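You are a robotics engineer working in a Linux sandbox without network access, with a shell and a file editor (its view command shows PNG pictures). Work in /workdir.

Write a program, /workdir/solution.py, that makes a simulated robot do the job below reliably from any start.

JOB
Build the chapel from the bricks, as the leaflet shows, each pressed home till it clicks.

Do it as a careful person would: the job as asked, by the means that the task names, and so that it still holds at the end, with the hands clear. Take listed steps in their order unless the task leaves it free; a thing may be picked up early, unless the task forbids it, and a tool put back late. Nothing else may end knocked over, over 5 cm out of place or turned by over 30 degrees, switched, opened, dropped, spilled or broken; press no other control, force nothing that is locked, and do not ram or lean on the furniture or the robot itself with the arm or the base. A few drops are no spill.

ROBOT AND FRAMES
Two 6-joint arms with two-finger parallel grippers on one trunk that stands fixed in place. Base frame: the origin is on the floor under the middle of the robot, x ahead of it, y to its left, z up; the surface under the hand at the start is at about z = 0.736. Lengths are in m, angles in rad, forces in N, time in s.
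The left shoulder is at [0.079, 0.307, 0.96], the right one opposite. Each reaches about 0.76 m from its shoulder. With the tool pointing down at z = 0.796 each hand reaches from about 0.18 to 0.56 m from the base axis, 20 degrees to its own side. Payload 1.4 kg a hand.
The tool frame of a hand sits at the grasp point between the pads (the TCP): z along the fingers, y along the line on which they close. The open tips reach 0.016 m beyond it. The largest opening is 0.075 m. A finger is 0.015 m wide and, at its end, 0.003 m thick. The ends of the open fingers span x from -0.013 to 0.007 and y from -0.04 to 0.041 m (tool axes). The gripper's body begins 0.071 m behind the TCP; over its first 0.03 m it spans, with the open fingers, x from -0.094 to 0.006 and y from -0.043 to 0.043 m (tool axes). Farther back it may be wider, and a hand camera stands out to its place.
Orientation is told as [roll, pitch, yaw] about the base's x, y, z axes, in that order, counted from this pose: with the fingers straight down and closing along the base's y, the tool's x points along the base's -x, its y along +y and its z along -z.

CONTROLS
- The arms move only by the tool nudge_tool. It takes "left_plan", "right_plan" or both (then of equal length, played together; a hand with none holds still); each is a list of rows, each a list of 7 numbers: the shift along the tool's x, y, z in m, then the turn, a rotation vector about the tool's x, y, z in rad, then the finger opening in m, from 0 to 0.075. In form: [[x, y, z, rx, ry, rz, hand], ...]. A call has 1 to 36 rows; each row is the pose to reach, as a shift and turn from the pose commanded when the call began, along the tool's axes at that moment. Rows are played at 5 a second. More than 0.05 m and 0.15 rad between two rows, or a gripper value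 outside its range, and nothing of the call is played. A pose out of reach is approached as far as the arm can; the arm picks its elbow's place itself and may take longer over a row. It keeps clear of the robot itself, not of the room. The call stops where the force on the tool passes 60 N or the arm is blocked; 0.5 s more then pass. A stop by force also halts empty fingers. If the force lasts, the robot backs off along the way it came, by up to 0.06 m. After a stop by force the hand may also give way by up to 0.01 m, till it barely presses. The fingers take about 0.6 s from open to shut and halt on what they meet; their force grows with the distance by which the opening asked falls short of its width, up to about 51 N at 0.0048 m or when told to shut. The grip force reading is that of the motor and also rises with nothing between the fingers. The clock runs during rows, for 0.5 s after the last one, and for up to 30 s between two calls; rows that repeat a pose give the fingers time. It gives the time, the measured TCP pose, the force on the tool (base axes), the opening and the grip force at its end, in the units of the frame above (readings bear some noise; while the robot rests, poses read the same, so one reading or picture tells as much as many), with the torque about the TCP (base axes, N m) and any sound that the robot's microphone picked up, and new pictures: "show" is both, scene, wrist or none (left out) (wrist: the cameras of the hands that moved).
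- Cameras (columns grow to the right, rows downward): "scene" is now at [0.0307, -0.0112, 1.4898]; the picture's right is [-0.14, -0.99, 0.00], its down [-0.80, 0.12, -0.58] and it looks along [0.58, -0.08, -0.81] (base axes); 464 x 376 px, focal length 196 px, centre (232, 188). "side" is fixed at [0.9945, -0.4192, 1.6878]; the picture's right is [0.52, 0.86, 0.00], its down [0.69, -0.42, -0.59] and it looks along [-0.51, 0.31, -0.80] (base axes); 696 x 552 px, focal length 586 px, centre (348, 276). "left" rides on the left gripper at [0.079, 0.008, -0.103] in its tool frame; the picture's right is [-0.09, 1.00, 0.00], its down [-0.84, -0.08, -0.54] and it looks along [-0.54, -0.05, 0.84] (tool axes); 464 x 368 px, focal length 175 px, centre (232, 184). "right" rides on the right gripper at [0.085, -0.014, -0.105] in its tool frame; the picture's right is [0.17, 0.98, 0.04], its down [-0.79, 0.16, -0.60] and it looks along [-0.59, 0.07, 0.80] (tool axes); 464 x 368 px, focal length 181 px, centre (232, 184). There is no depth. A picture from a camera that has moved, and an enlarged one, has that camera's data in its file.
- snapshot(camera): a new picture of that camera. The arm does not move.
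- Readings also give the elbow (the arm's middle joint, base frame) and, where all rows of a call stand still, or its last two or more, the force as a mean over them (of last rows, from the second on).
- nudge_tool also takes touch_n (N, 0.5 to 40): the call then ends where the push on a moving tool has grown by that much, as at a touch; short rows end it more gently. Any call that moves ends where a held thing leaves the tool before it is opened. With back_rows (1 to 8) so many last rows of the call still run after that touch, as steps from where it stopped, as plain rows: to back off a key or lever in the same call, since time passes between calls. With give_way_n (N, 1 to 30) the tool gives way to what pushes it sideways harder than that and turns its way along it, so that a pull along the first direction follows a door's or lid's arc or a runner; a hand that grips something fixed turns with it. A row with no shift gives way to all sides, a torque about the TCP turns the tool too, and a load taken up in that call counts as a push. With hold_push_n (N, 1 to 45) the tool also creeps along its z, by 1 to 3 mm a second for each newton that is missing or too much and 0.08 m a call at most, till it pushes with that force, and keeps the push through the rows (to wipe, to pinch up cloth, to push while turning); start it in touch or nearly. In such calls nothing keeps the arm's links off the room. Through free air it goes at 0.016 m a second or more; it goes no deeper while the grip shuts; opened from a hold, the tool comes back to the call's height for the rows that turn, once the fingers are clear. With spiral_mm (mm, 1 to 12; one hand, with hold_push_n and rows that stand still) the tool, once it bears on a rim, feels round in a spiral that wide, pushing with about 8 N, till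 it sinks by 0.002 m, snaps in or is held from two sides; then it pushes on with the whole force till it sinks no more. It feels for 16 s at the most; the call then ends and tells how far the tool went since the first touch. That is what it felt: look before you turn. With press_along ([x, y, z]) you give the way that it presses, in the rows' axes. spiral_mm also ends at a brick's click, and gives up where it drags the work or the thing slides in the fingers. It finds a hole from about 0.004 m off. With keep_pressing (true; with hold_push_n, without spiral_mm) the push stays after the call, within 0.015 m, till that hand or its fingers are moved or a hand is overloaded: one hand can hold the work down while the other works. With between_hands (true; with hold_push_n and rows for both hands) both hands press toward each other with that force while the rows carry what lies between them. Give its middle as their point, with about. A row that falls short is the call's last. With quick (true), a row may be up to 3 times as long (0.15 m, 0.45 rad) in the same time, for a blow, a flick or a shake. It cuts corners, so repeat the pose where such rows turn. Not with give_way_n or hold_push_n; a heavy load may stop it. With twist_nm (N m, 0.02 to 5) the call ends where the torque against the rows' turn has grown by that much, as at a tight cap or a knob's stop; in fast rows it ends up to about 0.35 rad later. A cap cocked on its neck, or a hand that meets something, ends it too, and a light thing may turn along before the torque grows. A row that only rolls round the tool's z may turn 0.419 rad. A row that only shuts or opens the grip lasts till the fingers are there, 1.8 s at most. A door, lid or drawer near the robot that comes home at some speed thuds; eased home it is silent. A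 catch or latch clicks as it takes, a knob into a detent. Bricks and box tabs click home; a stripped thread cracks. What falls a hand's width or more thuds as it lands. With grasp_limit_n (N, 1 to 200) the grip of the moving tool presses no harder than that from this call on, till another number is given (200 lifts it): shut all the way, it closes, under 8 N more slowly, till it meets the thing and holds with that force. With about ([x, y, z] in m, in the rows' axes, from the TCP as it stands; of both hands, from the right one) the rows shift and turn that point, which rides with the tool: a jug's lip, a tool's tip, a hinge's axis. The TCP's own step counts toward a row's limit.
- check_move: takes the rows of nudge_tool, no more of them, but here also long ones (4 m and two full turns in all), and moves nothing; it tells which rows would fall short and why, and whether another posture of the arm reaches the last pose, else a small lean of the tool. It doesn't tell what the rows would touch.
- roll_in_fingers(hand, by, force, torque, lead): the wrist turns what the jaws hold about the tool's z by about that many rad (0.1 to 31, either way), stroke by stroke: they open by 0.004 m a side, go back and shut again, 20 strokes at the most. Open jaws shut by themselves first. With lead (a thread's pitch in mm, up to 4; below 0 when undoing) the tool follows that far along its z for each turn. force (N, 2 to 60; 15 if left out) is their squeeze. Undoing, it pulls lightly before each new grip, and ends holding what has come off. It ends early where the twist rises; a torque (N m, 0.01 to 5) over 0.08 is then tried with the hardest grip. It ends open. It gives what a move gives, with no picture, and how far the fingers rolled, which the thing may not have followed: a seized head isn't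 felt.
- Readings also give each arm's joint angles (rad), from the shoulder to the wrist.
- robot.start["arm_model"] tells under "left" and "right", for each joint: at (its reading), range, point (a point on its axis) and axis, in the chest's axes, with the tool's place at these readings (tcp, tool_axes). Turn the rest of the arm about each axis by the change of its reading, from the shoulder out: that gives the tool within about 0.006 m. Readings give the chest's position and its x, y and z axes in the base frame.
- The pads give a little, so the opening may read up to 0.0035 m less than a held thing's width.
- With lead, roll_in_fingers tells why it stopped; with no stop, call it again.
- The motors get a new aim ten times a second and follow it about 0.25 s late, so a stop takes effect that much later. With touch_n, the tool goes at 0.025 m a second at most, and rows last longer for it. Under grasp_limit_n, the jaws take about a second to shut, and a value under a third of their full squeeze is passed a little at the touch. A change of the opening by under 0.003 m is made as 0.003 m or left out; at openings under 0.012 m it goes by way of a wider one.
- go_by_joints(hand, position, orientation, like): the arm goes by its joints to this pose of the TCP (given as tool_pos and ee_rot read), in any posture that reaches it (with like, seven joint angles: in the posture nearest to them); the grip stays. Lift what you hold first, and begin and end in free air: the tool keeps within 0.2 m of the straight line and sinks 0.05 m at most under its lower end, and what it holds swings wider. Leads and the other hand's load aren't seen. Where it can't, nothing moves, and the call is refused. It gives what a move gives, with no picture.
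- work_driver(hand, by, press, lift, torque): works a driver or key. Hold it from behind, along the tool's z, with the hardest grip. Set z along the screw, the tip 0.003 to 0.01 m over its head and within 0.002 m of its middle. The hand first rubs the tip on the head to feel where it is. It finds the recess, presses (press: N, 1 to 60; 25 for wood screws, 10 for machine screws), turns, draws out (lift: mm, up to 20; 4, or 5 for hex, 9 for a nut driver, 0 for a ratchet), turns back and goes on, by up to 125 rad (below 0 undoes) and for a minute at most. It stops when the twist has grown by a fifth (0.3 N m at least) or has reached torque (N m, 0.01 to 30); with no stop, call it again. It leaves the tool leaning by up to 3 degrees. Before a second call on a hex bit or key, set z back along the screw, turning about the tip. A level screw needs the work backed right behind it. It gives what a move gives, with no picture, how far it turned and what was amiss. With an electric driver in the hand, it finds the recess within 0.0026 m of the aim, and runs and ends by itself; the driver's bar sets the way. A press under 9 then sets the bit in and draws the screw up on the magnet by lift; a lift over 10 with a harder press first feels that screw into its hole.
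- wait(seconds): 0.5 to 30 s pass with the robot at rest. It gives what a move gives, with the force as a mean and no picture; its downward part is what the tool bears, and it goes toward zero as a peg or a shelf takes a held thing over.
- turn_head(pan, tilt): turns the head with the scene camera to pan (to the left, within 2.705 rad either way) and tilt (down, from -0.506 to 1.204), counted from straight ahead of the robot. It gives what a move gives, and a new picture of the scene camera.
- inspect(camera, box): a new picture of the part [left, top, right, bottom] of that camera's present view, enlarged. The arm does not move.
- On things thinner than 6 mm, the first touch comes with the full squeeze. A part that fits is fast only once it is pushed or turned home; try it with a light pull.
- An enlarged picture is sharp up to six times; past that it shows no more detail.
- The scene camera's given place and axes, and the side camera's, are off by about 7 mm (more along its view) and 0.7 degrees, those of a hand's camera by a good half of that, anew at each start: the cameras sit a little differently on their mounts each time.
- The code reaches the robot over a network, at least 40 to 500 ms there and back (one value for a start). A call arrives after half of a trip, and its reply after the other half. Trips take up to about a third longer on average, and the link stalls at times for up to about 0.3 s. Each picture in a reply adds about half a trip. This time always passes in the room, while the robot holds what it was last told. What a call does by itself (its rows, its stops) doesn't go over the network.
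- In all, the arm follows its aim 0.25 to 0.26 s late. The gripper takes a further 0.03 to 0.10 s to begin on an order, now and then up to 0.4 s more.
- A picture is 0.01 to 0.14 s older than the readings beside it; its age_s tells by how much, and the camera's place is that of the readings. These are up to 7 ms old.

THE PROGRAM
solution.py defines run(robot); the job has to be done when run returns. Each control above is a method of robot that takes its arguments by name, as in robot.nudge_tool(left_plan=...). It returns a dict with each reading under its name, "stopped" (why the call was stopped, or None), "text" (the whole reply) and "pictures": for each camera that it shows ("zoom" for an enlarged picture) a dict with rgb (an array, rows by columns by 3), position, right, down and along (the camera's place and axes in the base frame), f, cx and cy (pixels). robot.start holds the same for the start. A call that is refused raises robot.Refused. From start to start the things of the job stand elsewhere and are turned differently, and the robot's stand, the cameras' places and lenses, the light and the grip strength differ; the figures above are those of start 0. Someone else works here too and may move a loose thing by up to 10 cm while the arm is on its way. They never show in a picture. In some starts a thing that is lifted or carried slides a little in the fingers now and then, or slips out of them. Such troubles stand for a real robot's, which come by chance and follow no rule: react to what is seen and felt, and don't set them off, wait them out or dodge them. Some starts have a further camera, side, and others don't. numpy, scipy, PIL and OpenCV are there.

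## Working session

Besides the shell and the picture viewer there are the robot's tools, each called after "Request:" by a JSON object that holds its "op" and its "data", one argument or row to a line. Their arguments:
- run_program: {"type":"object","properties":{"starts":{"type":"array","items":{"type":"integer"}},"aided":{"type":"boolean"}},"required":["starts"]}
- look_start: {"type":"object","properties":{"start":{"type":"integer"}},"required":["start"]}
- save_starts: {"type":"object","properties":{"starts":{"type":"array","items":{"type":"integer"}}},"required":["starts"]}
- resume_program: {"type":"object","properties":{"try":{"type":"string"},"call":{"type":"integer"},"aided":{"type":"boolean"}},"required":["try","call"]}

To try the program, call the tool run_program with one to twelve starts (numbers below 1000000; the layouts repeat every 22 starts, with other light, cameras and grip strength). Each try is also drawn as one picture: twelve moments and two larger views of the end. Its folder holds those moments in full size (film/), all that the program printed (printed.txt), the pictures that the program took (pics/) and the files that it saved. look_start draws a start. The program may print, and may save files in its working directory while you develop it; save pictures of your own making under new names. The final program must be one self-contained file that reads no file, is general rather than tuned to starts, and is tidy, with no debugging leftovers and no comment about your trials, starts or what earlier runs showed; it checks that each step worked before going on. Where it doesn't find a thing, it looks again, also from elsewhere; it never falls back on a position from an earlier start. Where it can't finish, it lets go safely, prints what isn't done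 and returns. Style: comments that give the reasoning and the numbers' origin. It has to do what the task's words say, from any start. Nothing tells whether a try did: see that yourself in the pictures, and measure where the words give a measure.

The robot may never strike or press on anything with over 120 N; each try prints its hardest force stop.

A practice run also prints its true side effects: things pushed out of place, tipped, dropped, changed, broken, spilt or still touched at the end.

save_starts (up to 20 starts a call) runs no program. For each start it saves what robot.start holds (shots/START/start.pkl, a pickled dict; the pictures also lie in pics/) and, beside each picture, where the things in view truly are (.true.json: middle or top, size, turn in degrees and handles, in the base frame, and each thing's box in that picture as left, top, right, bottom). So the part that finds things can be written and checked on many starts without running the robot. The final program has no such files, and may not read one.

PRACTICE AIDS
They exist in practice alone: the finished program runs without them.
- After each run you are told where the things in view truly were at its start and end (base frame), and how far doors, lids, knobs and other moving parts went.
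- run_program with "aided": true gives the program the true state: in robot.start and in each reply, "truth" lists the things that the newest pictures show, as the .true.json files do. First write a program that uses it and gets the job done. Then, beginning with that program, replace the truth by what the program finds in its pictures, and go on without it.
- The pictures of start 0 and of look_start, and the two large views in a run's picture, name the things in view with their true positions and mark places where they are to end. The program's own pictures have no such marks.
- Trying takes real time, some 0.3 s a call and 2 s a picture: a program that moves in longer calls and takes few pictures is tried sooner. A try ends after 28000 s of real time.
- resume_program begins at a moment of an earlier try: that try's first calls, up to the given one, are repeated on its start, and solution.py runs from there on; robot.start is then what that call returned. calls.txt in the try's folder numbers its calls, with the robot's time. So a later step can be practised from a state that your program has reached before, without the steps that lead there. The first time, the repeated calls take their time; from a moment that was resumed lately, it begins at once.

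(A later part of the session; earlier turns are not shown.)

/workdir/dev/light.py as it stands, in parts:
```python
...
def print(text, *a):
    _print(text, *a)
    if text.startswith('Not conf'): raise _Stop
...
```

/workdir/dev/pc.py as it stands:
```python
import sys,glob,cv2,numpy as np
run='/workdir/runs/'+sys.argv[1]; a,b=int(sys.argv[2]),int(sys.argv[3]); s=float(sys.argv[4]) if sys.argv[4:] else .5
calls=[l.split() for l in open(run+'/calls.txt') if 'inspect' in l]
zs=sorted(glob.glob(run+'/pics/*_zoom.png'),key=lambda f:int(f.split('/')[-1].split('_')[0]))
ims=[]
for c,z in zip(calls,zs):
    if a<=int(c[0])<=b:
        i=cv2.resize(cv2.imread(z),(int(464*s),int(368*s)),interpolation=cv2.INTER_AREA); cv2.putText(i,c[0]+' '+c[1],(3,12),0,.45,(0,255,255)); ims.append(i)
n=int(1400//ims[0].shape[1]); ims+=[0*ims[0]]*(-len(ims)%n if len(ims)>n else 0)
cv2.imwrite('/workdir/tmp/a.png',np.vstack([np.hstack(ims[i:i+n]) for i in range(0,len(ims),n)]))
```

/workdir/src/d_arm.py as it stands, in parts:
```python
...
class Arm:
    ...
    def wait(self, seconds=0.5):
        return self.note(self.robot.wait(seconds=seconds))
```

View /workdir/tmp/last_080.png

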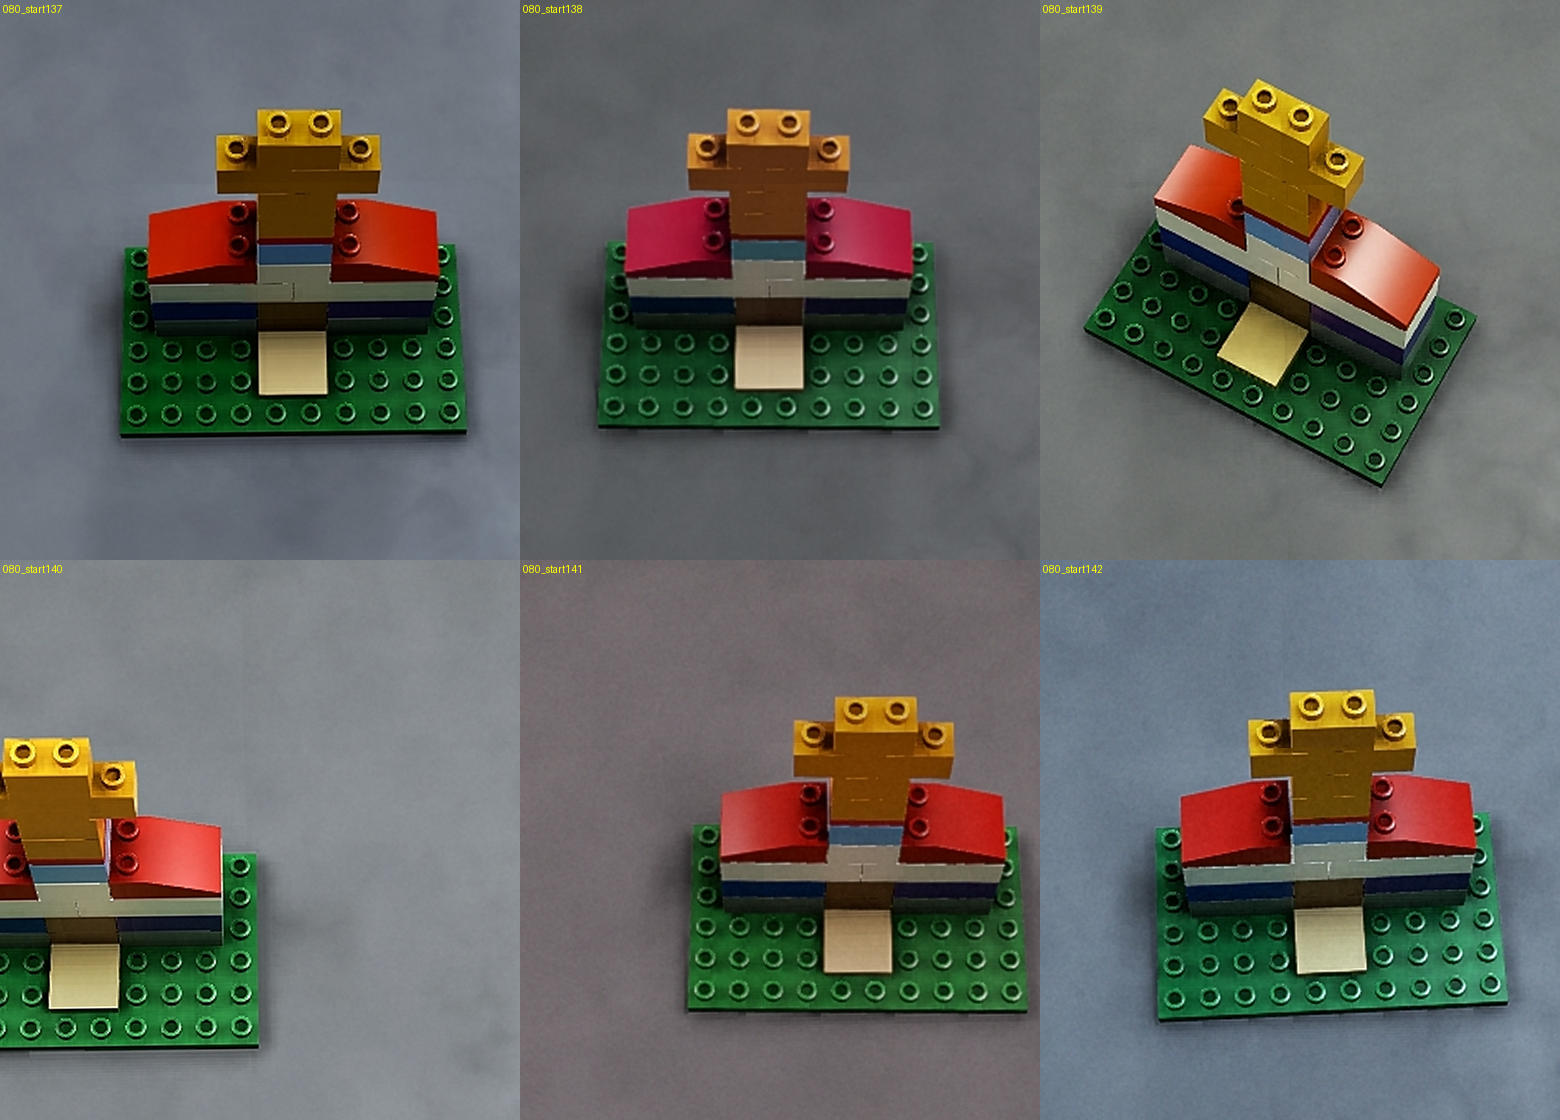

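```bash
cd /workdir && python3 dev/pc.py 080_start142 654 678 0.5 && cp tmp/a.png tmp/a1.png && python3 dev/pc.py 080_start142 886 914 0.5 && python3 -c "
import cv2,numpy as np
a=cv2.imread('tmp/a1.png'); b=cv2.imread('tmp/a.png'); cv2.imwrite('tmp/a.png',np.vstack([a,b]))"; awk '($1>=652&&$1<=680)||($1>=886&&$1<=914){printf "%s:%s(%.1f) ",$1,substr($4,1,1),$2-p} {p=$2}' runs/080_start142/calls.txt; echo; awk '($1>=548&&$1<=580){printf "%s:%s(%.1f) ",$1,substr($4,1,1),$2-p} {p=$2}' runs/079_start132/calls.txt
```

```text
652:n(4.2) 653:i(0.5) 654:n(4.0) 655:i(0.3) 656:n(4.2) 657:i(0.3) 658:n(4.0) 659:i(0.3) 660:n(4.1) 661:i(0.3) 662:n(3.2) 663:i(0.3) 664:n(3.3) 665:i(0.4) 666:n(3.2) 667:i(0.3) 668:n(3.3) 669:i(0.4) 670:n(3.6) 671:i(0.4) 672:n(1.9) 673:i(0.4) 674:n(1.9) 675:i(0.4) 676:n(2.4) 677:n(1.6) 678:n(1.6) 679:i(0.3) 680:n(2.9) 886:i(0.3) 887:i(0.5) 888:n(4.7) 889:i(0.4) 890:n(4.1) 891:i(0.3) 892:n(3.3) 893:i(0.3) 894:n(3.4) 895:i(0.3) 896:n(3.4) 897:i(0.3) 898:n(3.8) 899:i(0.3) 900:n(4.2) 901:i(0.3) 902:n(2.0) 903:i(0.3) 904:n(1.9) 905:i(0.3) 906:n(2.8) 907:n(1.7) 908:n(1.6) 909:i(0.4) 910:n(3.1) 911:i(0.4) 912:n(2.1) 913:n(1.6) 914:i(0.3) 
548:n(3.8) 549:i(0.1) 550:n(3.8) 551:i(0.1) 552:n(3.1) 553:i(0.1) 554:n(3.0) 555:i(0.1) 556:n(3.1) 557:i(0.1) 558:n(3.5) 559:i(0.1) 560:n(3.6) 561:i(0.2) 562:n(1.7) 563:i(0.1) 564:n(1.6) 565:i(0.1) 566:n(2.2) 567:n(1.4) 568:n(1.5) 569:i(0.1) 570:n(2.7) 571:i(0.1) 572:n(2.1) 573:n(1.4) 574:i(0.1) 575:n(3.5) 576:i(0.1) 577:n(1.9) 578:n(1.4) 579:n(2.9) 580:n(2.9) 
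```

View /workdir/tmp/a.png

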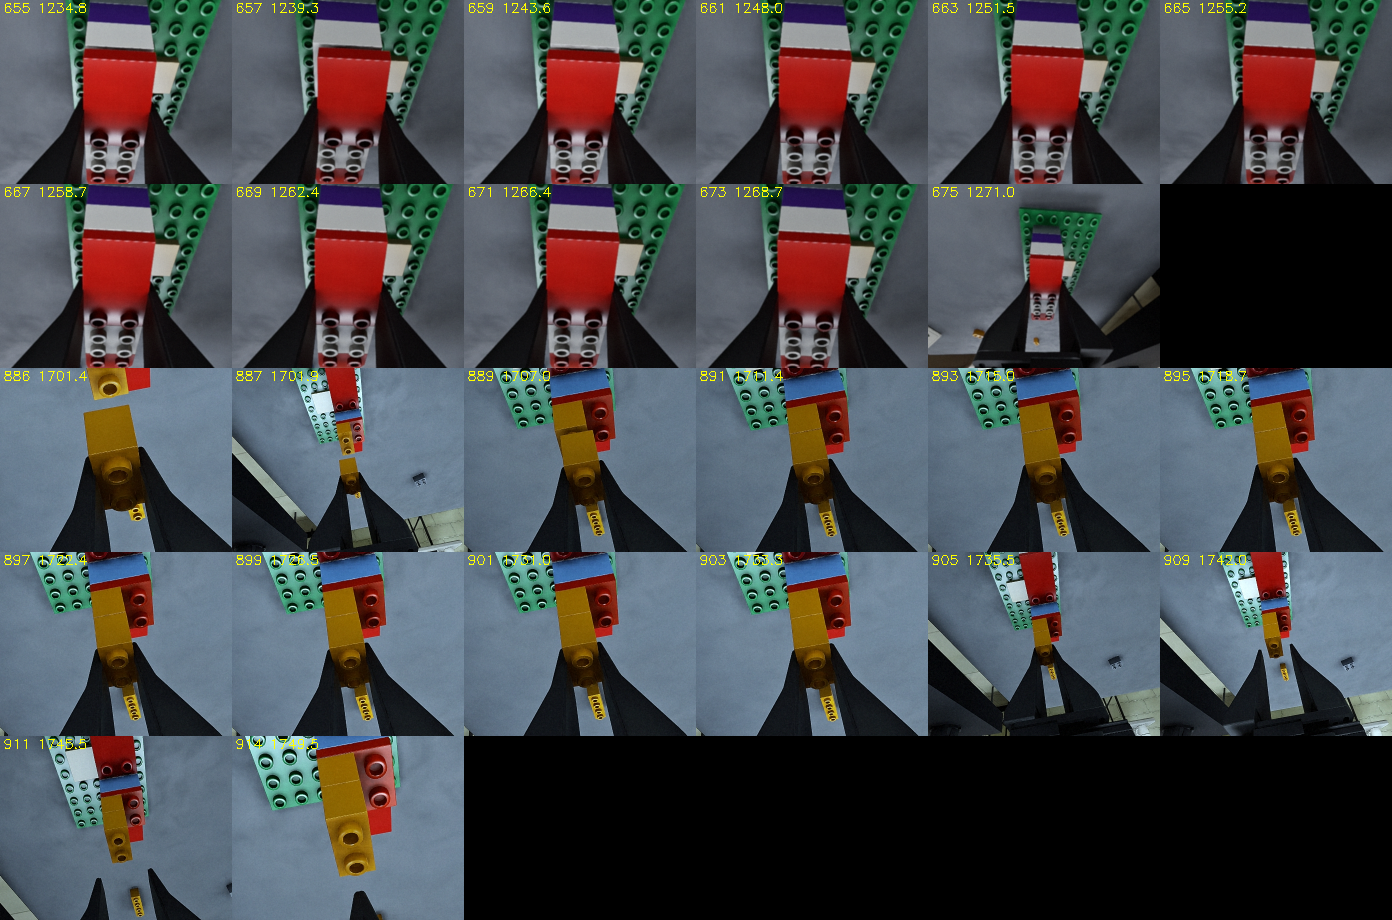

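```bash
cd /workdir && cat > solution.py <<'EOF'
def run(robot):
    s = robot.start
    print('heard:', s.get('heard'), s.get('t'), s.get('stopped'), s.get('right_wrist_force'), s.get('left_wrist_force'),
          [l for l in s.get('text', '').split('\n') if 'hear' in l or 'click' in l or 'pop' in l])
    print('then:', robot.wait(seconds=1).get('heard'))
EOF
```

```text
(no output)
```

Request:
{"op": "resume_program", "data": {
  "try": "080_start142",
  "call": 660
}}

```text
start 142: the program ran to its end; ended at 1250 s after 1 calls; force stops 0; side effects: chapel is still touched; picture: runs/081_start142/film.png
truly, at the start (base frame, m): green base plate middle [0.457, -0.04, 0.746], turned 95.0 degrees; beige two-by-two building tile middle [0.576, -0.09, 0.744], turned -27.0 degrees; brown two-by-two brick middle [0.487, -0.418, 0.753], turned 171.0 degrees; grey two-by-three brick middle [0.559, -0.152, 0.753], turned -11.0 degrees; grey two-by-three brick middle [0.491, 0.201, 0.753], turned -124.0 degrees; blue two-by-three brick middle [0.594, 0.267, 0.753], turned -92.0 degrees; brown two-by-two brick middle [0.36, 0.111, 0.753], turned -10.0 degrees; purple two-by-three brick middle [0.37, -0.174, 0.753], turned -152.0 degrees; white two-by-four brick middle [0.462, 0.283, 0.753], turned -41.0 degrees; white two-by-four brick middle [0.338, 0.012, 0.753], turned 113.0 degrees; red two-by-three sloped brick middle [0.696, -0.13, 0.753], turned 19.0 degrees; white two-by-two brick middle [0.258, 0.186, 0.753], turned -169.0 degrees; red two-by-three sloped brick middle [0.486, -0.342, 0.753], turned 161.0 degrees; light blue two-by-two brick middle [0.4, 0.193, 0.753], turned -169.0 degrees; red two-by-two building plate middle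 [0.666, -0.223, 0.746], turned 40.0 degrees; yellow one-by-two brick middle [0.307, 0.345, 0.753], turned 13.0 degrees
truly, at the end (base frame, m): green base plate middle [0.344, -0.012, 0.746], turned 92.0 degrees; beige two-by-two building tile middle [0.328, -0.012, 0.751], turned 2.0 degrees; brown two-by-two brick middle [0.36, -0.011, 0.778], turned -88.0 degrees; grey two-by-three brick middle [0.359, 0.029, 0.759], turned 92.0 degrees; grey two-by-three brick middle [0.362, -0.051, 0.759], turned 92.0 degrees; blue two-by-three brick middle [0.359, 0.029, 0.778], turned -88.0 degrees; brown two-by-two brick middle [0.36, -0.011, 0.759], turned -88.0 degrees; purple two-by-three brick middle [0.362, -0.051, 0.778], turned -88.0 degrees; white two-by-four brick middle [0.362, -0.043, 0.798], turned -88.0 degrees; white two-by-four brick middle [0.359, 0.021, 0.798], turned 92.0 degrees; red two-by-three sloped brick middle [0.362, -0.051, 0.817], turned -88.0 degrees; white two-by-two brick middle [0.36, -0.011, 0.817], turned -178.0 degrees; red two-by-three sloped brick middle [0.359, 0.029, 0.817], turned 92.0 degrees; light blue two-by-two brick middle [0.4, 0.193, 0.753], turned -169.0 degrees; red two-by-two building plate middle [0.561, -0.367, 0.746], turned -8.0 degrees; yellow one-by-two brick middle [0.348, 0.384, 0.753], turned -73.0 degrees
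heard: None 1247.7 None [-1.2, -0.3, 10.4] [0.0, 2.0, 0.7] []
then: None
```

Request:
{"op": "resume_program", "data": {
  "try": "080_start142",
  "call": 662
}}

```text
start 142: the program ran to its end; ended at 1253 s after 1 calls; force stops 0; side effects: chapel is still touched; picture: runs/082_start142/film.png
truly, at the start (base frame, m): green base plate middle [0.457, -0.04, 0.746], turned 95.0 degrees; beige two-by-two building tile middle [0.576, -0.09, 0.744], turned -27.0 degrees; brown two-by-two brick middle [0.487, -0.418, 0.753], turned 171.0 degrees; grey two-by-three brick middle [0.559, -0.152, 0.753], turned -11.0 degrees; grey two-by-three brick middle [0.491, 0.201, 0.753], turned -124.0 degrees; blue two-by-three brick middle [0.594, 0.267, 0.753], turned -92.0 degrees; brown two-by-two brick middle [0.36, 0.111, 0.753], turned -10.0 degrees; purple two-by-three brick middle [0.37, -0.174, 0.753], turned -152.0 degrees; white two-by-four brick middle [0.462, 0.283, 0.753], turned -41.0 degrees; white two-by-four brick middle [0.338, 0.012, 0.753], turned 113.0 degrees; red two-by-three sloped brick middle [0.696, -0.13, 0.753], turned 19.0 degrees; white two-by-two brick middle [0.258, 0.186, 0.753], turned -169.0 degrees; red two-by-three sloped brick middle [0.486, -0.342, 0.753], turned 161.0 degrees; light blue two-by-two brick middle [0.4, 0.193, 0.753], turned -169.0 degrees; red two-by-two building plate middle [0.666, -0.223, 0.746], turned 40.0 degrees; yellow one-by-two brick middle [0.307, 0.345, 0.753], turned 13.0 degrees
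truly, at the end (base frame, m): green base plate middle [0.344, -0.012, 0.746], turned 92.0 degrees; beige two-by-two building tile middle [0.328, -0.012, 0.751], turned 2.0 degrees; brown two-by-two brick middle [0.36, -0.011, 0.778], turned -88.0 degrees; grey two-by-three brick middle [0.359, 0.029, 0.759], turned 92.0 degrees; grey two-by-three brick middle [0.362, -0.051, 0.759], turned 92.0 degrees; blue two-by-three brick middle [0.359, 0.029, 0.778], turned -88.0 degrees; brown two-by-two brick middle [0.36, -0.011, 0.759], turned -88.0 degrees; purple two-by-three brick middle [0.362, -0.051, 0.778], turned -88.0 degrees; white two-by-four brick middle [0.362, -0.043, 0.798], turned -88.0 degrees; white two-by-four brick middle [0.359, 0.021, 0.798], turned 92.0 degrees; red two-by-three sloped brick middle [0.362, -0.051, 0.817], turned -88.0 degrees; white two-by-two brick middle [0.36, -0.011, 0.817], turned -178.0 degrees; red two-by-three sloped brick middle [0.359, 0.029, 0.817], turned 92.0 degrees; light blue two-by-two brick middle [0.4, 0.193, 0.753], turned -169.0 degrees; red two-by-two building plate middle [0.561, -0.367, 0.746], turned -8.0 degrees; yellow one-by-two brick middle [0.348, 0.384, 0.753], turned -73.0 degrees
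heard: None 1251.2 None [-2.3, -0.6, 14.7] [0.0, 2.0, 0.7] []
then: click
```

```bash
cd /workdir && head -3 solution.py && cp solution.py dev/probe3.py
```

```text
def run(robot):
    s = robot.start
    print('heard:', s.get('heard'), s.get('t'), s.get('stopped'), s.get('right_wrist_force'), s.get('left_wrist_force'),
```

Request:
{"op": "resume_program", "data": {
  "try": "080_start142",
  "call": 890
}}

```text
start 142: the program ran to its end; ended at 1713 s after 1 calls; force stops 0; side effects: chapel is still touched; picture: runs/083_start142/film.png
truly, at the start (base frame, m): green base plate middle [0.457, -0.04, 0.746], turned 95.0 degrees; beige two-by-two building tile middle [0.576, -0.09, 0.744], turned -27.0 degrees; brown two-by-two brick middle [0.487, -0.418, 0.753], turned 171.0 degrees; grey two-by-three brick middle [0.559, -0.152, 0.753], turned -11.0 degrees; grey two-by-three brick middle [0.491, 0.201, 0.753], turned -124.0 degrees; blue two-by-three brick middle [0.594, 0.267, 0.753], turned -92.0 degrees; brown two-by-two brick middle [0.36, 0.111, 0.753], turned -10.0 degrees; purple two-by-three brick middle [0.37, -0.174, 0.753], turned -152.0 degrees; white two-by-four brick middle [0.462, 0.283, 0.753], turned -41.0 degrees; white two-by-four brick middle [0.338, 0.012, 0.753], turned 113.0 degrees; red two-by-three sloped brick middle [0.696, -0.13, 0.753], turned 19.0 degrees; white two-by-two brick middle [0.258, 0.186, 0.753], turned -169.0 degrees; red two-by-three sloped brick middle [0.486, -0.342, 0.753], turned 161.0 degrees; light blue two-by-two brick middle [0.4, 0.193, 0.753], turned -169.0 degrees; red two-by-two building plate middle [0.666, -0.223, 0.746], turned 40.0 degrees; yellow one-by-two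 brick middle [0.307, 0.345, 0.753], turned 13.0 degrees
truly, at the end (base frame, m): green base plate middle [0.339, -0.015, 0.746], turned 92.0 degrees; beige two-by-two building tile middle [0.323, -0.016, 0.751], turned 2.0 degrees; brown two-by-two brick middle [0.355, -0.015, 0.778], turned -87.0 degrees; grey two-by-three brick middle [0.354, 0.025, 0.759], turned 92.0 degrees; grey two-by-three brick middle [0.357, -0.055, 0.759], turned 92.0 degrees; blue two-by-three brick middle [0.354, 0.025, 0.778], turned -88.0 degrees; brown two-by-two brick middle [0.355, -0.015, 0.759], turned -88.0 degrees; purple two-by-three brick middle [0.357, -0.055, 0.778], turned -88.0 degrees; white two-by-four brick middle [0.357, -0.047, 0.798], turned -88.0 degrees; white two-by-four brick middle [0.354, 0.017, 0.798], turned 92.0 degrees; red two-by-three sloped brick middle [0.357, -0.055, 0.817], turned -88.0 degrees; white two-by-two brick middle [0.355, -0.015, 0.817], turned -178.0 degrees; red two-by-three sloped brick middle [0.354, 0.025, 0.817], turned 92.0 degrees; light blue two-by-two brick middle [0.355, -0.015, 0.836], turned 92.0 degrees; red two-by-two building plate middle [0.355, -0.015, 0.849], turned 93.0 degrees; yellow one-by-two brick middle [0.347, -0.015, 0.881], turned -88.0 degrees
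heard: None 1711.1 None [0.1, -2.8, 1.2] [-0.1, 0.3, 12.3] []
then: click
```

Request:
{"op": "resume_program", "data": {
  "try": "080_start142",
  "call": 892
}}

```text
start 142: the program ran to its end; ended at 1717 s after 1 calls; force stops 0; side effects: chapel is still touched; picture: runs/084_start142/film.png
truly, at the start (base frame, m): green base plate middle [0.457, -0.04, 0.746], turned 95.0 degrees; beige two-by-two building tile middle [0.576, -0.09, 0.744], turned -27.0 degrees; brown two-by-two brick middle [0.487, -0.418, 0.753], turned 171.0 degrees; grey two-by-three brick middle [0.559, -0.152, 0.753], turned -11.0 degrees; grey two-by-three brick middle [0.491, 0.201, 0.753], turned -124.0 degrees; blue two-by-three brick middle [0.594, 0.267, 0.753], turned -92.0 degrees; brown two-by-two brick middle [0.36, 0.111, 0.753], turned -10.0 degrees; purple two-by-three brick middle [0.37, -0.174, 0.753], turned -152.0 degrees; white two-by-four brick middle [0.462, 0.283, 0.753], turned -41.0 degrees; white two-by-four brick middle [0.338, 0.012, 0.753], turned 113.0 degrees; red two-by-three sloped brick middle [0.696, -0.13, 0.753], turned 19.0 degrees; white two-by-two brick middle [0.258, 0.186, 0.753], turned -169.0 degrees; red two-by-three sloped brick middle [0.486, -0.342, 0.753], turned 161.0 degrees; light blue two-by-two brick middle [0.4, 0.193, 0.753], turned -169.0 degrees; red two-by-two building plate middle [0.666, -0.223, 0.746], turned 40.0 degrees; yellow one-by-two brick middle [0.307, 0.345, 0.753], turned 13.0 degrees
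truly, at the end (base frame, m): green base plate middle [0.339, -0.015, 0.746], turned 92.0 degrees; beige two-by-two building tile middle [0.323, -0.016, 0.751], turned 2.0 degrees; brown two-by-two brick middle [0.355, -0.015, 0.778], turned -87.0 degrees; grey two-by-three brick middle [0.354, 0.025, 0.759], turned 92.0 degrees; grey two-by-three brick middle [0.357, -0.055, 0.759], turned 92.0 degrees; blue two-by-three brick middle [0.354, 0.025, 0.778], turned -88.0 degrees; brown two-by-two brick middle [0.355, -0.015, 0.759], turned -88.0 degrees; purple two-by-three brick middle [0.357, -0.055, 0.778], turned -88.0 degrees; white two-by-four brick middle [0.357, -0.047, 0.798], turned -88.0 degrees; white two-by-four brick middle [0.354, 0.017, 0.798], turned 92.0 degrees; red two-by-three sloped brick middle [0.357, -0.055, 0.817], turned -88.0 degrees; white two-by-two brick middle [0.355, -0.015, 0.817], turned -178.0 degrees; red two-by-three sloped brick middle [0.354, 0.025, 0.817], turned 92.0 degrees; light blue two-by-two brick middle [0.355, -0.015, 0.836], turned 92.0 degrees; red two-by-two building plate middle [0.355, -0.015, 0.849], turned 93.0 degrees; yellow one-by-two brick middle [0.347, -0.015, 0.881], turned -88.0 degrees
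heard: None 1714.7 None [0.1, -2.8, 1.2] [-1.4, 0.5, 12.0] []
then: None
```

```bash
cd /workdir && cp tmp/solution_final_v6.py solution.py && md5sum solution.py
```

```text
51ad3bcc0a93d608b8ed77066b01d74c  solution.py
```

```bash
cd /workdir && cp dev/probe3.py solution.py
```

```text
(no output)
```

Request:
{"op": "resume_program", "data": {
  "try": "079_start132",
  "call": 550
}}

```text
start 132: the program ran to its end; ended at 902 s after 1 calls; force stops 0; side effects: chapel is still touched; picture: runs/085_start132/film.png
truly, at the start (base frame, m): green base plate middle [0.572, -0.075, 0.741], turned -28.0 degrees; beige two-by-two building tile middle [0.429, -0.218, 0.739], turned 3.0 degrees; brown two-by-two brick middle [0.44, 0.075, 0.747], turned 77.0 degrees; grey two-by-three brick middle [0.382, 0.309, 0.747], turned -48.0 degrees; grey two-by-three brick middle [0.258, -0.33, 0.747], turned -103.0 degrees; blue two-by-three brick middle [0.399, -0.082, 0.747], turned 89.0 degrees; brown two-by-two brick middle [0.671, -0.446, 0.747], turned -164.0 degrees; purple two-by-three brick middle [0.572, 0.095, 0.747], turned 56.0 degrees; white two-by-four brick middle [0.467, -0.425, 0.747], turned -125.0 degrees; white two-by-four brick middle [0.573, -0.545, 0.747], turned -68.0 degrees; red two-by-three sloped brick middle [0.343, 0.111, 0.747], turned 89.0 degrees; white two-by-two brick middle [0.593, -0.362, 0.747], turned 6.0 degrees; red two-by-three sloped brick middle [0.272, 0.031, 0.747], turned -46.0 degrees; light blue two-by-two brick middle [0.54, -0.157, 0.747], turned 18.0 degrees; red two-by-two building plate middle [0.538, -0.262, 0.741], turned -134.0 degrees; yellow one-by-two brick middle [0.368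, 0.041, 0.747], turned -133.0 degrees
truly, at the end (base frame, m): green base plate middle [0.327, -0.022, 0.741], turned 75.0 degrees; beige two-by-two building tile middle [0.312, -0.018, 0.745], turned 75.0 degrees; brown two-by-two brick middle [0.343, -0.026, 0.754], turned 75.0 degrees; grey two-by-three brick middle [0.333, -0.065, 0.754], turned -105.0 degrees; blue two-by-three brick middle [0.353, 0.012, 0.773], turned 75.0 degrees; brown two-by-two brick middle [0.343, -0.026, 0.773], turned -105.0 degrees; purple two-by-three brick middle [0.333, -0.065, 0.773], turned -105.0 degrees; white two-by-four brick middle [0.351, 0.005, 0.792], turned -105.0 degrees; white two-by-four brick middle [0.335, -0.057, 0.792], turned 75.0 degrees; red two-by-three sloped brick middle [0.343, 0.111, 0.747], turned 89.0 degrees; white two-by-two brick middle [0.343, -0.026, 0.812], turned 75.0 degrees; red two-by-three sloped brick middle [0.309, -0.197, 0.747], turned 113.0 degrees; light blue two-by-two brick middle [0.54, -0.157, 0.747], turned 18.0 degrees; red two-by-two building plate middle [0.538, -0.262, 0.741], turned -134.0 degrees; yellow one-by-two brick middle [0.501, 0.163, 0.747], turned 164.0 degrees; yellow one-by-two brick middle [0.399, 0.189, 0.747], turned -153.0 degrees
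heard: None 899.9 None [0.5, -0.4, 11.5] [0.3, 2.7, 0.4] []
then: None
```

Request:
{"op": "resume_program", "data": {
  "try": "079_start132",
  "call": 552
}}

```text
start 132: the program ran to its end; ended at 905 s after 1 calls; force stops 0; side effects: chapel is still touched; picture: runs/086_start132/film.png
truly, at the start (base frame, m): green base plate middle [0.572, -0.075, 0.741], turned -28.0 degrees; beige two-by-two building tile middle [0.429, -0.218, 0.739], turned 3.0 degrees; brown two-by-two brick middle [0.44, 0.075, 0.747], turned 77.0 degrees; grey two-by-three brick middle [0.382, 0.309, 0.747], turned -48.0 degrees; grey two-by-three brick middle [0.258, -0.33, 0.747], turned -103.0 degrees; blue two-by-three brick middle [0.399, -0.082, 0.747], turned 89.0 degrees; brown two-by-two brick middle [0.671, -0.446, 0.747], turned -164.0 degrees; purple two-by-three brick middle [0.572, 0.095, 0.747], turned 56.0 degrees; white two-by-four brick middle [0.467, -0.425, 0.747], turned -125.0 degrees; white two-by-four brick middle [0.573, -0.545, 0.747], turned -68.0 degrees; red two-by-three sloped brick middle [0.343, 0.111, 0.747], turned 89.0 degrees; white two-by-two brick middle [0.593, -0.362, 0.747], turned 6.0 degrees; red two-by-three sloped brick middle [0.272, 0.031, 0.747], turned -46.0 degrees; light blue two-by-two brick middle [0.54, -0.157, 0.747], turned 18.0 degrees; red two-by-two building plate middle [0.538, -0.262, 0.741], turned -134.0 degrees; yellow one-by-two brick middle [0.368, 0.041, 0.747], turned -133.0 degrees
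truly, at the end (base frame, m): green base plate middle [0.327, -0.022, 0.741], turned 75.0 degrees; beige two-by-two building tile middle [0.312, -0.018, 0.745], turned 75.0 degrees; grey two-by-three brick middle [0.333, -0.065, 0.754], turned -105.0 degrees; purple two-by-three brick middle [0.333, -0.065, 0.773], turned -105.0 degrees; white two-by-four brick middle [0.351, 0.005, 0.792], turned -105.0 degrees; white two-by-four brick middle [0.335, -0.057, 0.792], turned 75.0 degrees; red two-by-three sloped brick middle [0.343, 0.111, 0.747], turned 89.0 degrees; white two-by-two brick middle [0.343, -0.026, 0.812], turned 75.0 degrees; red two-by-three sloped brick middle [0.309, -0.197, 0.747], turned 113.0 degrees; light blue two-by-two brick middle [0.54, -0.157, 0.747], turned 18.0 degrees; red two-by-two building plate middle [0.538, -0.262, 0.741], turned -134.0 degrees; yellow one-by-two brick middle [0.501, 0.163, 0.747], turned 164.0 degrees; yellow one-by-two brick middle [0.399, 0.189, 0.747], turned -153.0 degrees; yellow one-by-four brick middle [0.558, 0.445, 0.747], turned 70.0 degrees; yellow one-by-two brick middle [0.523, 0.344, 0.747], turned 6.0 degrees; red two-by-four brick middle [0.448, 0.256, 0.747], turned 75.0 degrees
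heard: None 903.1 None [-0.6, -1.2, 15.0] [0.3, 2.7, 0.4] []
then: None
```

```bash
cd /workdir && cp tmp/solution_final_v6.py solution.py && md5sum solution.py && python3 -m py_compile solution.py && tail -8 solution.py
```

```text
51ad3bcc0a93d608b8ed77066b01d74c  solution.py


def run(robot):
    builder = Builder(robot)
    if builder.build():
        print('The chapel is built.')
    else:
        builder.give_up()
```

```bash
cd /workdir && cp dev/probe3.py solution.py
```

```text
(no output)
```

Request:
{"op": "resume_program", "data": {
  "try": "079_start132",
  "call": 554
}}

```text
start 132: the program ran to its end; ended at 908 s after 1 calls; force stops 0; side effects: chapel is still touched; picture: runs/087_start132/film.png
truly, at the start (base frame, m): green base plate middle [0.572, -0.075, 0.741], turned -28.0 degrees; beige two-by-two building tile middle [0.429, -0.218, 0.739], turned 3.0 degrees; brown two-by-two brick middle [0.44, 0.075, 0.747], turned 77.0 degrees; grey two-by-three brick middle [0.382, 0.309, 0.747], turned -48.0 degrees; grey two-by-three brick middle [0.258, -0.33, 0.747], turned -103.0 degrees; blue two-by-three brick middle [0.399, -0.082, 0.747], turned 89.0 degrees; brown two-by-two brick middle [0.671, -0.446, 0.747], turned -164.0 degrees; purple two-by-three brick middle [0.572, 0.095, 0.747], turned 56.0 degrees; white two-by-four brick middle [0.467, -0.425, 0.747], turned -125.0 degrees; white two-by-four brick middle [0.573, -0.545, 0.747], turned -68.0 degrees; red two-by-three sloped brick middle [0.343, 0.111, 0.747], turned 89.0 degrees; white two-by-two brick middle [0.593, -0.362, 0.747], turned 6.0 degrees; red two-by-three sloped brick middle [0.272, 0.031, 0.747], turned -46.0 degrees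; light blue two-by-two brick middle [0.54, -0.157, 0.747], turned 18.0 degrees; red two-by-two building plate middle [0.538, -0.262, 0.741], turned -134.0 degrees; yellow one-by-two brick middle [0.368, 0.041, 0.747], turned -133.0 degrees
truly, at the end (base frame, m): green base plate middle [0.327, -0.022, 0.741], turned 75.0 degrees; beige two-by-two building tile middle [0.312, -0.018, 0.745], turned 75.0 degrees; grey two-by-three brick middle [0.333, -0.065, 0.754], turned -105.0 degrees; purple two-by-three brick middle [0.333, -0.065, 0.773], turned -105.0 degrees; white two-by-four brick middle [0.351, 0.005, 0.792], turned -105.0 degrees; white two-by-four brick middle [0.335, -0.057, 0.792], turned 75.0 degrees; red two-by-three sloped brick middle [0.343, 0.111, 0.747], turned 89.0 degrees; white two-by-two brick middle [0.343, -0.026, 0.812], turned 75.0 degrees; red two-by-three sloped brick middle [0.309, -0.197, 0.747], turned 113.0 degrees; light blue two-by-two brick middle [0.54, -0.157, 0.747], turned 18.0 degrees; red two-by-two building plate middle [0.538, -0.262, 0.741], turned -134.0 degrees; yellow one-by-two brick middle [0.501, 0.163, 0.747], turned 164.0 degrees; yellow one-by-two brick middle [0.399, 0.189, 0.747], turned -153.0 degrees; yellow one-by-four brick middle [0.558, 0.445, 0.747], turned 70.0 degrees; yellow one-by-two brick middle [0.523, 0.344, 0.747], turned 6.0 degrees; red two-by-four brick middle [0.448, 0.256, 0.747], turned 75.0 degrees
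heard: None 906.2 None [-0.9, -0.8, 17.8] [0.3, 2.7, 0.4] []
then: None
```

Request:
{"op": "resume_program", "data": {
  "try": "079_start132",
  "call": 556
}}

```text
start 132: the program ran to its end; ended at 911 s after 1 calls; force stops 0; side effects: chapel is still touched; picture: runs/088_start132/film.png
truly, at the start (base frame, m): green base plate middle [0.572, -0.075, 0.741], turned -28.0 degrees; beige two-by-two building tile middle [0.429, -0.218, 0.739], turned 3.0 degrees; brown two-by-two brick middle [0.44, 0.075, 0.747], turned 77.0 degrees; grey two-by-three brick middle [0.382, 0.309, 0.747], turned -48.0 degrees; grey two-by-three brick middle [0.258, -0.33, 0.747], turned -103.0 degrees; blue two-by-three brick middle [0.399, -0.082, 0.747], turned 89.0 degrees; brown two-by-two brick middle [0.671, -0.446, 0.747], turned -164.0 degrees; purple two-by-three brick middle [0.572, 0.095, 0.747], turned 56.0 degrees; white two-by-four brick middle [0.467, -0.425, 0.747], turned -125.0 degrees; white two-by-four brick middle [0.573, -0.545, 0.747], turned -68.0 degrees; red two-by-three sloped brick middle [0.343, 0.111, 0.747], turned 89.0 degrees; white two-by-two brick middle [0.593, -0.362, 0.747], turned 6.0 degrees; red two-by-three sloped brick middle [0.272, 0.031, 0.747], turned -46.0 degrees; light blue two-by-two brick middle [0.54, -0.157, 0.747], turned 18.0 degrees; red two-by-two building plate middle [0.538, -0.262, 0.741], turned -134.0 degrees; yellow one-by-two brick middle [0.368, 0.041, 0.747], turned -133.0 degrees
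truly, at the end (base frame, m): green base plate middle [0.327, -0.022, 0.741], turned 75.0 degrees; beige two-by-two building tile middle [0.312, -0.018, 0.745], turned 75.0 degrees; grey two-by-three brick middle [0.333, -0.065, 0.754], turned -105.0 degrees; purple two-by-three brick middle [0.333, -0.065, 0.773], turned -105.0 degrees; white two-by-four brick middle [0.351, 0.005, 0.792], turned -105.0 degrees; white two-by-four brick middle [0.335, -0.057, 0.792], turned 75.0 degrees; red two-by-three sloped brick middle [0.343, 0.111, 0.747], turned 89.0 degrees; white two-by-two brick middle [0.343, -0.026, 0.812], turned 75.0 degrees; red two-by-three sloped brick middle [0.309, -0.197, 0.747], turned 113.0 degrees; light blue two-by-two brick middle [0.54, -0.157, 0.747], turned 18.0 degrees; red two-by-two building plate middle [0.538, -0.262, 0.741], turned -134.0 degrees; yellow one-by-two brick middle [0.501, 0.163, 0.747], turned 164.0 degrees; yellow one-by-two brick middle [0.399, 0.189, 0.747], turned -153.0 degrees; yellow one-by-four brick middle [0.558, 0.445, 0.747], turned 70.0 degrees; yellow one-by-two brick middle [0.523, 0.344, 0.747], turned 6.0 degrees; red two-by-four brick middle [0.448, 0.256, 0.747], turned 75.0 degrees
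heard: None 909.4 None [-0.7, -1.2, 18.1] [0.3, 2.7, 0.4] []
then: None
```

```bash
cd /workdir && cp tmp/solution_final_v6.py solution.py && md5sum solution.py
```

```text
51ad3bcc0a93d608b8ed77066b01d74c  solution.py
```

```bash
cd /workdir && python3 dev/pc.py 079_start132 545 571 0.75
```

```text
(no output)
```

View /workdir/tmp/a.png

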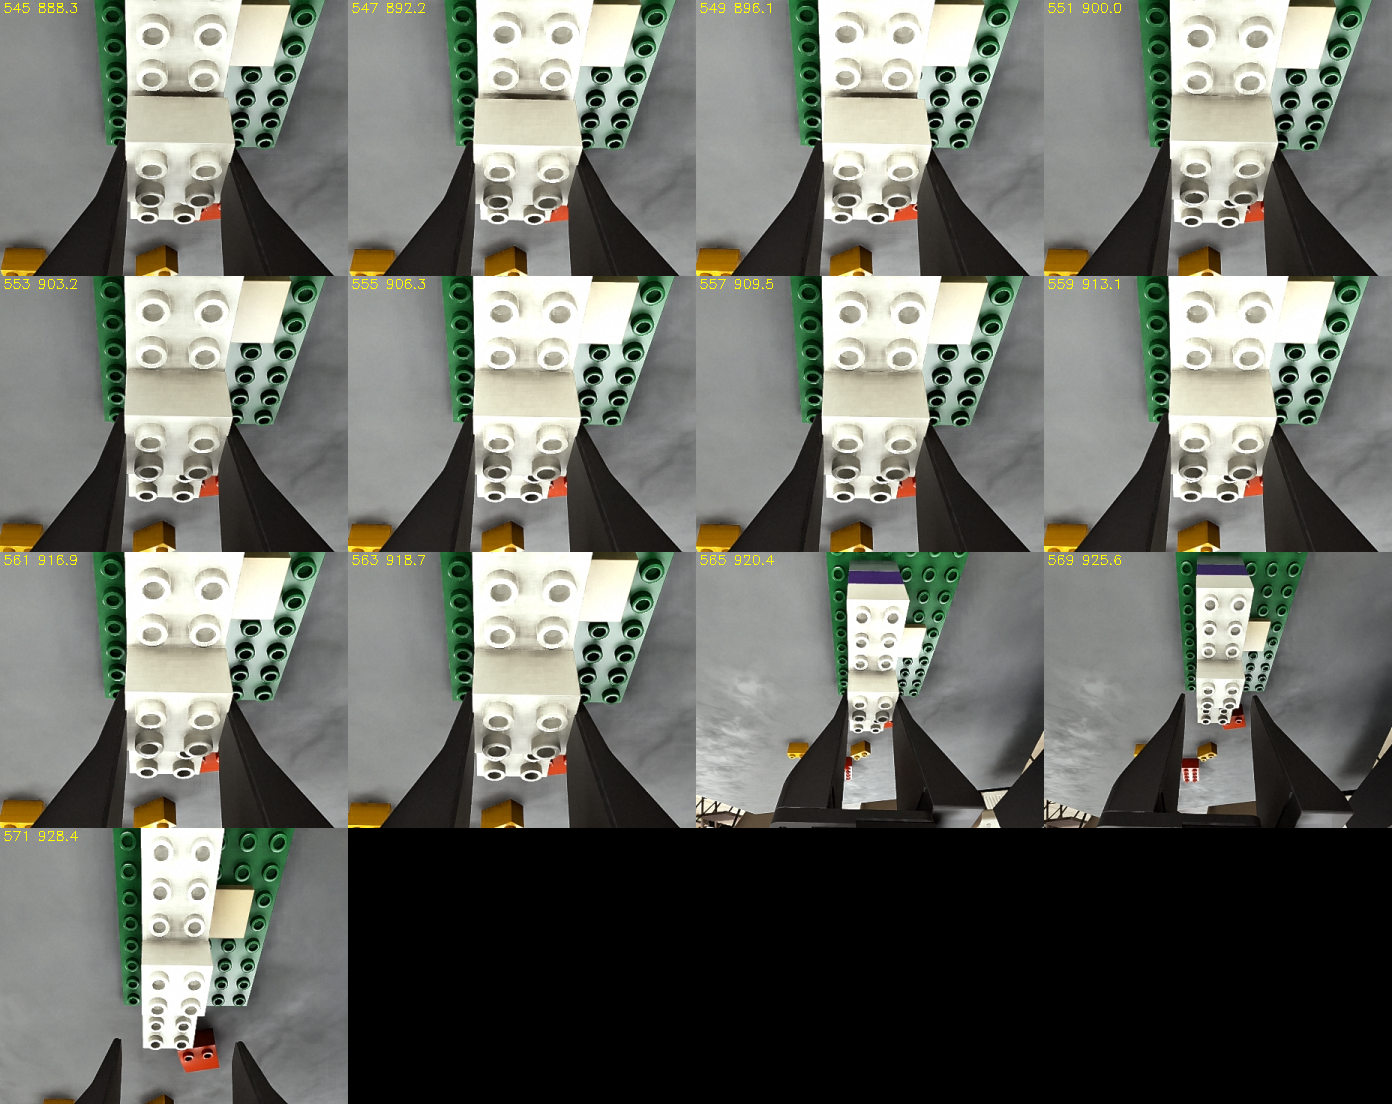

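```bash
cd /workdir && cp dev/probe3.py solution.py
```

```text
(no output)
```

Request:
{"op": "resume_program", "data": {
  "try": "079_start132",
  "call": 558
}}

```text
start 132: the program ran to its end; ended at 915 s after 1 calls; force stops 0; side effects: chapel is still touched; picture: runs/089_start132/film.png
truly, at the start (base frame, m): green base plate middle [0.572, -0.075, 0.741], turned -28.0 degrees; beige two-by-two building tile middle [0.429, -0.218, 0.739], turned 3.0 degrees; brown two-by-two brick middle [0.44, 0.075, 0.747], turned 77.0 degrees; grey two-by-three brick middle [0.382, 0.309, 0.747], turned -48.0 degrees; grey two-by-three brick middle [0.258, -0.33, 0.747], turned -103.0 degrees; blue two-by-three brick middle [0.399, -0.082, 0.747], turned 89.0 degrees; brown two-by-two brick middle [0.671, -0.446, 0.747], turned -164.0 degrees; purple two-by-three brick middle [0.572, 0.095, 0.747], turned 56.0 degrees; white two-by-four brick middle [0.467, -0.425, 0.747], turned -125.0 degrees; white two-by-four brick middle [0.573, -0.545, 0.747], turned -68.0 degrees; red two-by-three sloped brick middle [0.343, 0.111, 0.747], turned 89.0 degrees; white two-by-two brick middle [0.593, -0.362, 0.747], turned 6.0 degrees; red two-by-three sloped brick middle [0.272, 0.031, 0.747], turned -46.0 degrees; light blue two-by-two brick middle [0.54, -0.157, 0.747], turned 18.0 degrees; red two-by-two building plate middle [0.538, -0.262, 0.741], turned -134.0 degrees; yellow one-by-two brick middle [0.368, 0.041, 0.747], turned -133.0 degrees
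truly, at the end (base frame, m): green base plate middle [0.327, -0.022, 0.741], turned 75.0 degrees; beige two-by-two building tile middle [0.312, -0.018, 0.745], turned 75.0 degrees; grey two-by-three brick middle [0.333, -0.065, 0.754], turned -105.0 degrees; purple two-by-three brick middle [0.333, -0.065, 0.773], turned -105.0 degrees; white two-by-four brick middle [0.351, 0.005, 0.792], turned -105.0 degrees; white two-by-four brick middle [0.335, -0.057, 0.792], turned 75.0 degrees; red two-by-three sloped brick middle [0.343, 0.111, 0.747], turned 89.0 degrees; white two-by-two brick middle [0.343, -0.026, 0.812], turned 75.0 degrees; red two-by-three sloped brick middle [0.309, -0.197, 0.747], turned 113.0 degrees; light blue two-by-two brick middle [0.54, -0.157, 0.747], turned 18.0 degrees; red two-by-two building plate middle [0.538, -0.262, 0.741], turned -134.0 degrees; yellow one-by-two brick middle [0.501, 0.163, 0.747], turned 164.0 degrees; yellow one-by-two brick middle [0.399, 0.189, 0.747], turned -153.0 degrees; yellow one-by-four brick middle [0.558, 0.445, 0.747], turned 70.0 degrees; yellow one-by-two brick middle [0.523, 0.344, 0.747], turned 6.0 degrees; red two-by-four brick middle [0.448, 0.256, 0.747], turned 75.0 degrees
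heard: None 913.0 None [-2.7, -1.8, 17.8] [0.3, 2.7, 0.4] []
then: None
```

Request:
{"op": "resume_program", "data": {
  "try": "079_start132",
  "call": 560
}}

```text
start 132: the program ran to its end; ended at 918 s after 1 calls; force stops 0; side effects: chapel is still touched; picture: runs/090_start132/film.png
truly, at the start (base frame, m): green base plate middle [0.572, -0.075, 0.741], turned -28.0 degrees; beige two-by-two building tile middle [0.429, -0.218, 0.739], turned 3.0 degrees; brown two-by-two brick middle [0.44, 0.075, 0.747], turned 77.0 degrees; grey two-by-three brick middle [0.382, 0.309, 0.747], turned -48.0 degrees; grey two-by-three brick middle [0.258, -0.33, 0.747], turned -103.0 degrees; blue two-by-three brick middle [0.399, -0.082, 0.747], turned 89.0 degrees; brown two-by-two brick middle [0.671, -0.446, 0.747], turned -164.0 degrees; purple two-by-three brick middle [0.572, 0.095, 0.747], turned 56.0 degrees; white two-by-four brick middle [0.467, -0.425, 0.747], turned -125.0 degrees; white two-by-four brick middle [0.573, -0.545, 0.747], turned -68.0 degrees; red two-by-three sloped brick middle [0.343, 0.111, 0.747], turned 89.0 degrees; white two-by-two brick middle [0.593, -0.362, 0.747], turned 6.0 degrees; red two-by-three sloped brick middle [0.272, 0.031, 0.747], turned -46.0 degrees; light blue two-by-two brick middle [0.54, -0.157, 0.747], turned 18.0 degrees; red two-by-two building plate middle [0.538, -0.262, 0.741], turned -134.0 degrees; yellow one-by-two brick middle [0.368, 0.041, 0.747], turned -133.0 degrees
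truly, at the end (base frame, m): green base plate middle [0.327, -0.022, 0.741], turned 75.0 degrees; beige two-by-two building tile middle [0.312, -0.018, 0.745], turned 75.0 degrees; grey two-by-three brick middle [0.333, -0.065, 0.754], turned -105.0 degrees; grey two-by-three brick middle [0.353, 0.012, 0.754], turned -105.0 degrees; purple two-by-three brick middle [0.333, -0.065, 0.773], turned -105.0 degrees; white two-by-four brick middle [0.351, 0.005, 0.792], turned -105.0 degrees; white two-by-four brick middle [0.335, -0.057, 0.792], turned 75.0 degrees; red two-by-three sloped brick middle [0.343, 0.111, 0.747], turned 89.0 degrees; white two-by-two brick middle [0.343, -0.026, 0.812], turned 75.0 degrees; red two-by-three sloped brick middle [0.309, -0.197, 0.747], turned 113.0 degrees; light blue two-by-two brick middle [0.54, -0.157, 0.747], turned 18.0 degrees; red two-by-two building plate middle [0.538, -0.262, 0.741], turned -134.0 degrees; yellow one-by-two brick middle [0.501, 0.163, 0.747], turned 164.0 degrees; yellow one-by-two brick middle [0.399, 0.189, 0.747], turned -153.0 degrees; yellow one-by-four brick middle [0.558, 0.445, 0.747], turned 70.0 degrees; yellow one-by-two brick middle [0.523, 0.344, 0.747], turned 6.0 degrees
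heard: None 916.7 None [-0.9, -0.9, 17.8] [0.2, 2.7, 0.4] []
then: None
```

Request:
{"op": "resume_program", "data": {
  "try": "079_start132",
  "call": 562
}}

```text
start 132: the program ran to its end; ended at 920 s after 1 calls; force stops 0; side effects: chapel is still touched; picture: runs/091_start132/film.png
truly, at the start (base frame, m): green base plate middle [0.572, -0.075, 0.741], turned -28.0 degrees; beige two-by-two building tile middle [0.429, -0.218, 0.739], turned 3.0 degrees; brown two-by-two brick middle [0.44, 0.075, 0.747], turned 77.0 degrees; grey two-by-three brick middle [0.382, 0.309, 0.747], turned -48.0 degrees; grey two-by-three brick middle [0.258, -0.33, 0.747], turned -103.0 degrees; blue two-by-three brick middle [0.399, -0.082, 0.747], turned 89.0 degrees; brown two-by-two brick middle [0.671, -0.446, 0.747], turned -164.0 degrees; purple two-by-three brick middle [0.572, 0.095, 0.747], turned 56.0 degrees; white two-by-four brick middle [0.467, -0.425, 0.747], turned -125.0 degrees; white two-by-four brick middle [0.573, -0.545, 0.747], turned -68.0 degrees; red two-by-three sloped brick middle [0.343, 0.111, 0.747], turned 89.0 degrees; white two-by-two brick middle [0.593, -0.362, 0.747], turned 6.0 degrees; red two-by-three sloped brick middle [0.272, 0.031, 0.747], turned -46.0 degrees; light blue two-by-two brick middle [0.54, -0.157, 0.747], turned 18.0 degrees; red two-by-two building plate middle [0.538, -0.262, 0.741], turned -134.0 degrees; yellow one-by-two brick middle [0.368, 0.041, 0.747], turned -133.0 degrees
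truly, at the end (base frame, m): green base plate middle [0.327, -0.022, 0.741], turned 75.0 degrees; beige two-by-two building tile middle [0.312, -0.018, 0.745], turned 75.0 degrees; grey two-by-three brick middle [0.333, -0.065, 0.754], turned -105.0 degrees; purple two-by-three brick middle [0.333, -0.065, 0.773], turned -105.0 degrees; white two-by-four brick middle [0.351, 0.005, 0.792], turned -105.0 degrees; white two-by-four brick middle [0.335, -0.057, 0.792], turned 75.0 degrees; red two-by-three sloped brick middle [0.343, 0.111, 0.747], turned 89.0 degrees; white two-by-two brick middle [0.343, -0.026, 0.812], turned 75.0 degrees; red two-by-three sloped brick middle [0.309, -0.197, 0.747], turned 113.0 degrees; light blue two-by-two brick middle [0.54, -0.157, 0.747], turned 18.0 degrees; red two-by-two building plate middle [0.538, -0.262, 0.741], turned -134.0 degrees; yellow one-by-two brick middle [0.501, 0.163, 0.747], turned 164.0 degrees; yellow one-by-two brick middle [0.399, 0.189, 0.747], turned -153.0 degrees; yellow one-by-four brick middle [0.558, 0.445, 0.747], turned 70.0 degrees; yellow one-by-two brick middle [0.523, 0.344, 0.747], turned 6.0 degrees; red two-by-four brick middle [0.448, 0.256, 0.747], turned 75.0 degrees
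heard: None 918.6 None [-1.4, -0.6, 6.8] [0.3, 2.7, 0.4] []
then: None
```

```bash
cd /workdir && cp tmp/solution_final_v6.py solution.py && md5sum solution.py
```

```text
51ad3bcc0a93d608b8ed77066b01d74c  solution.py
```

```bash
cd /workdir && cp dev/probe3.py solution.py
```

```text
(no output)
```

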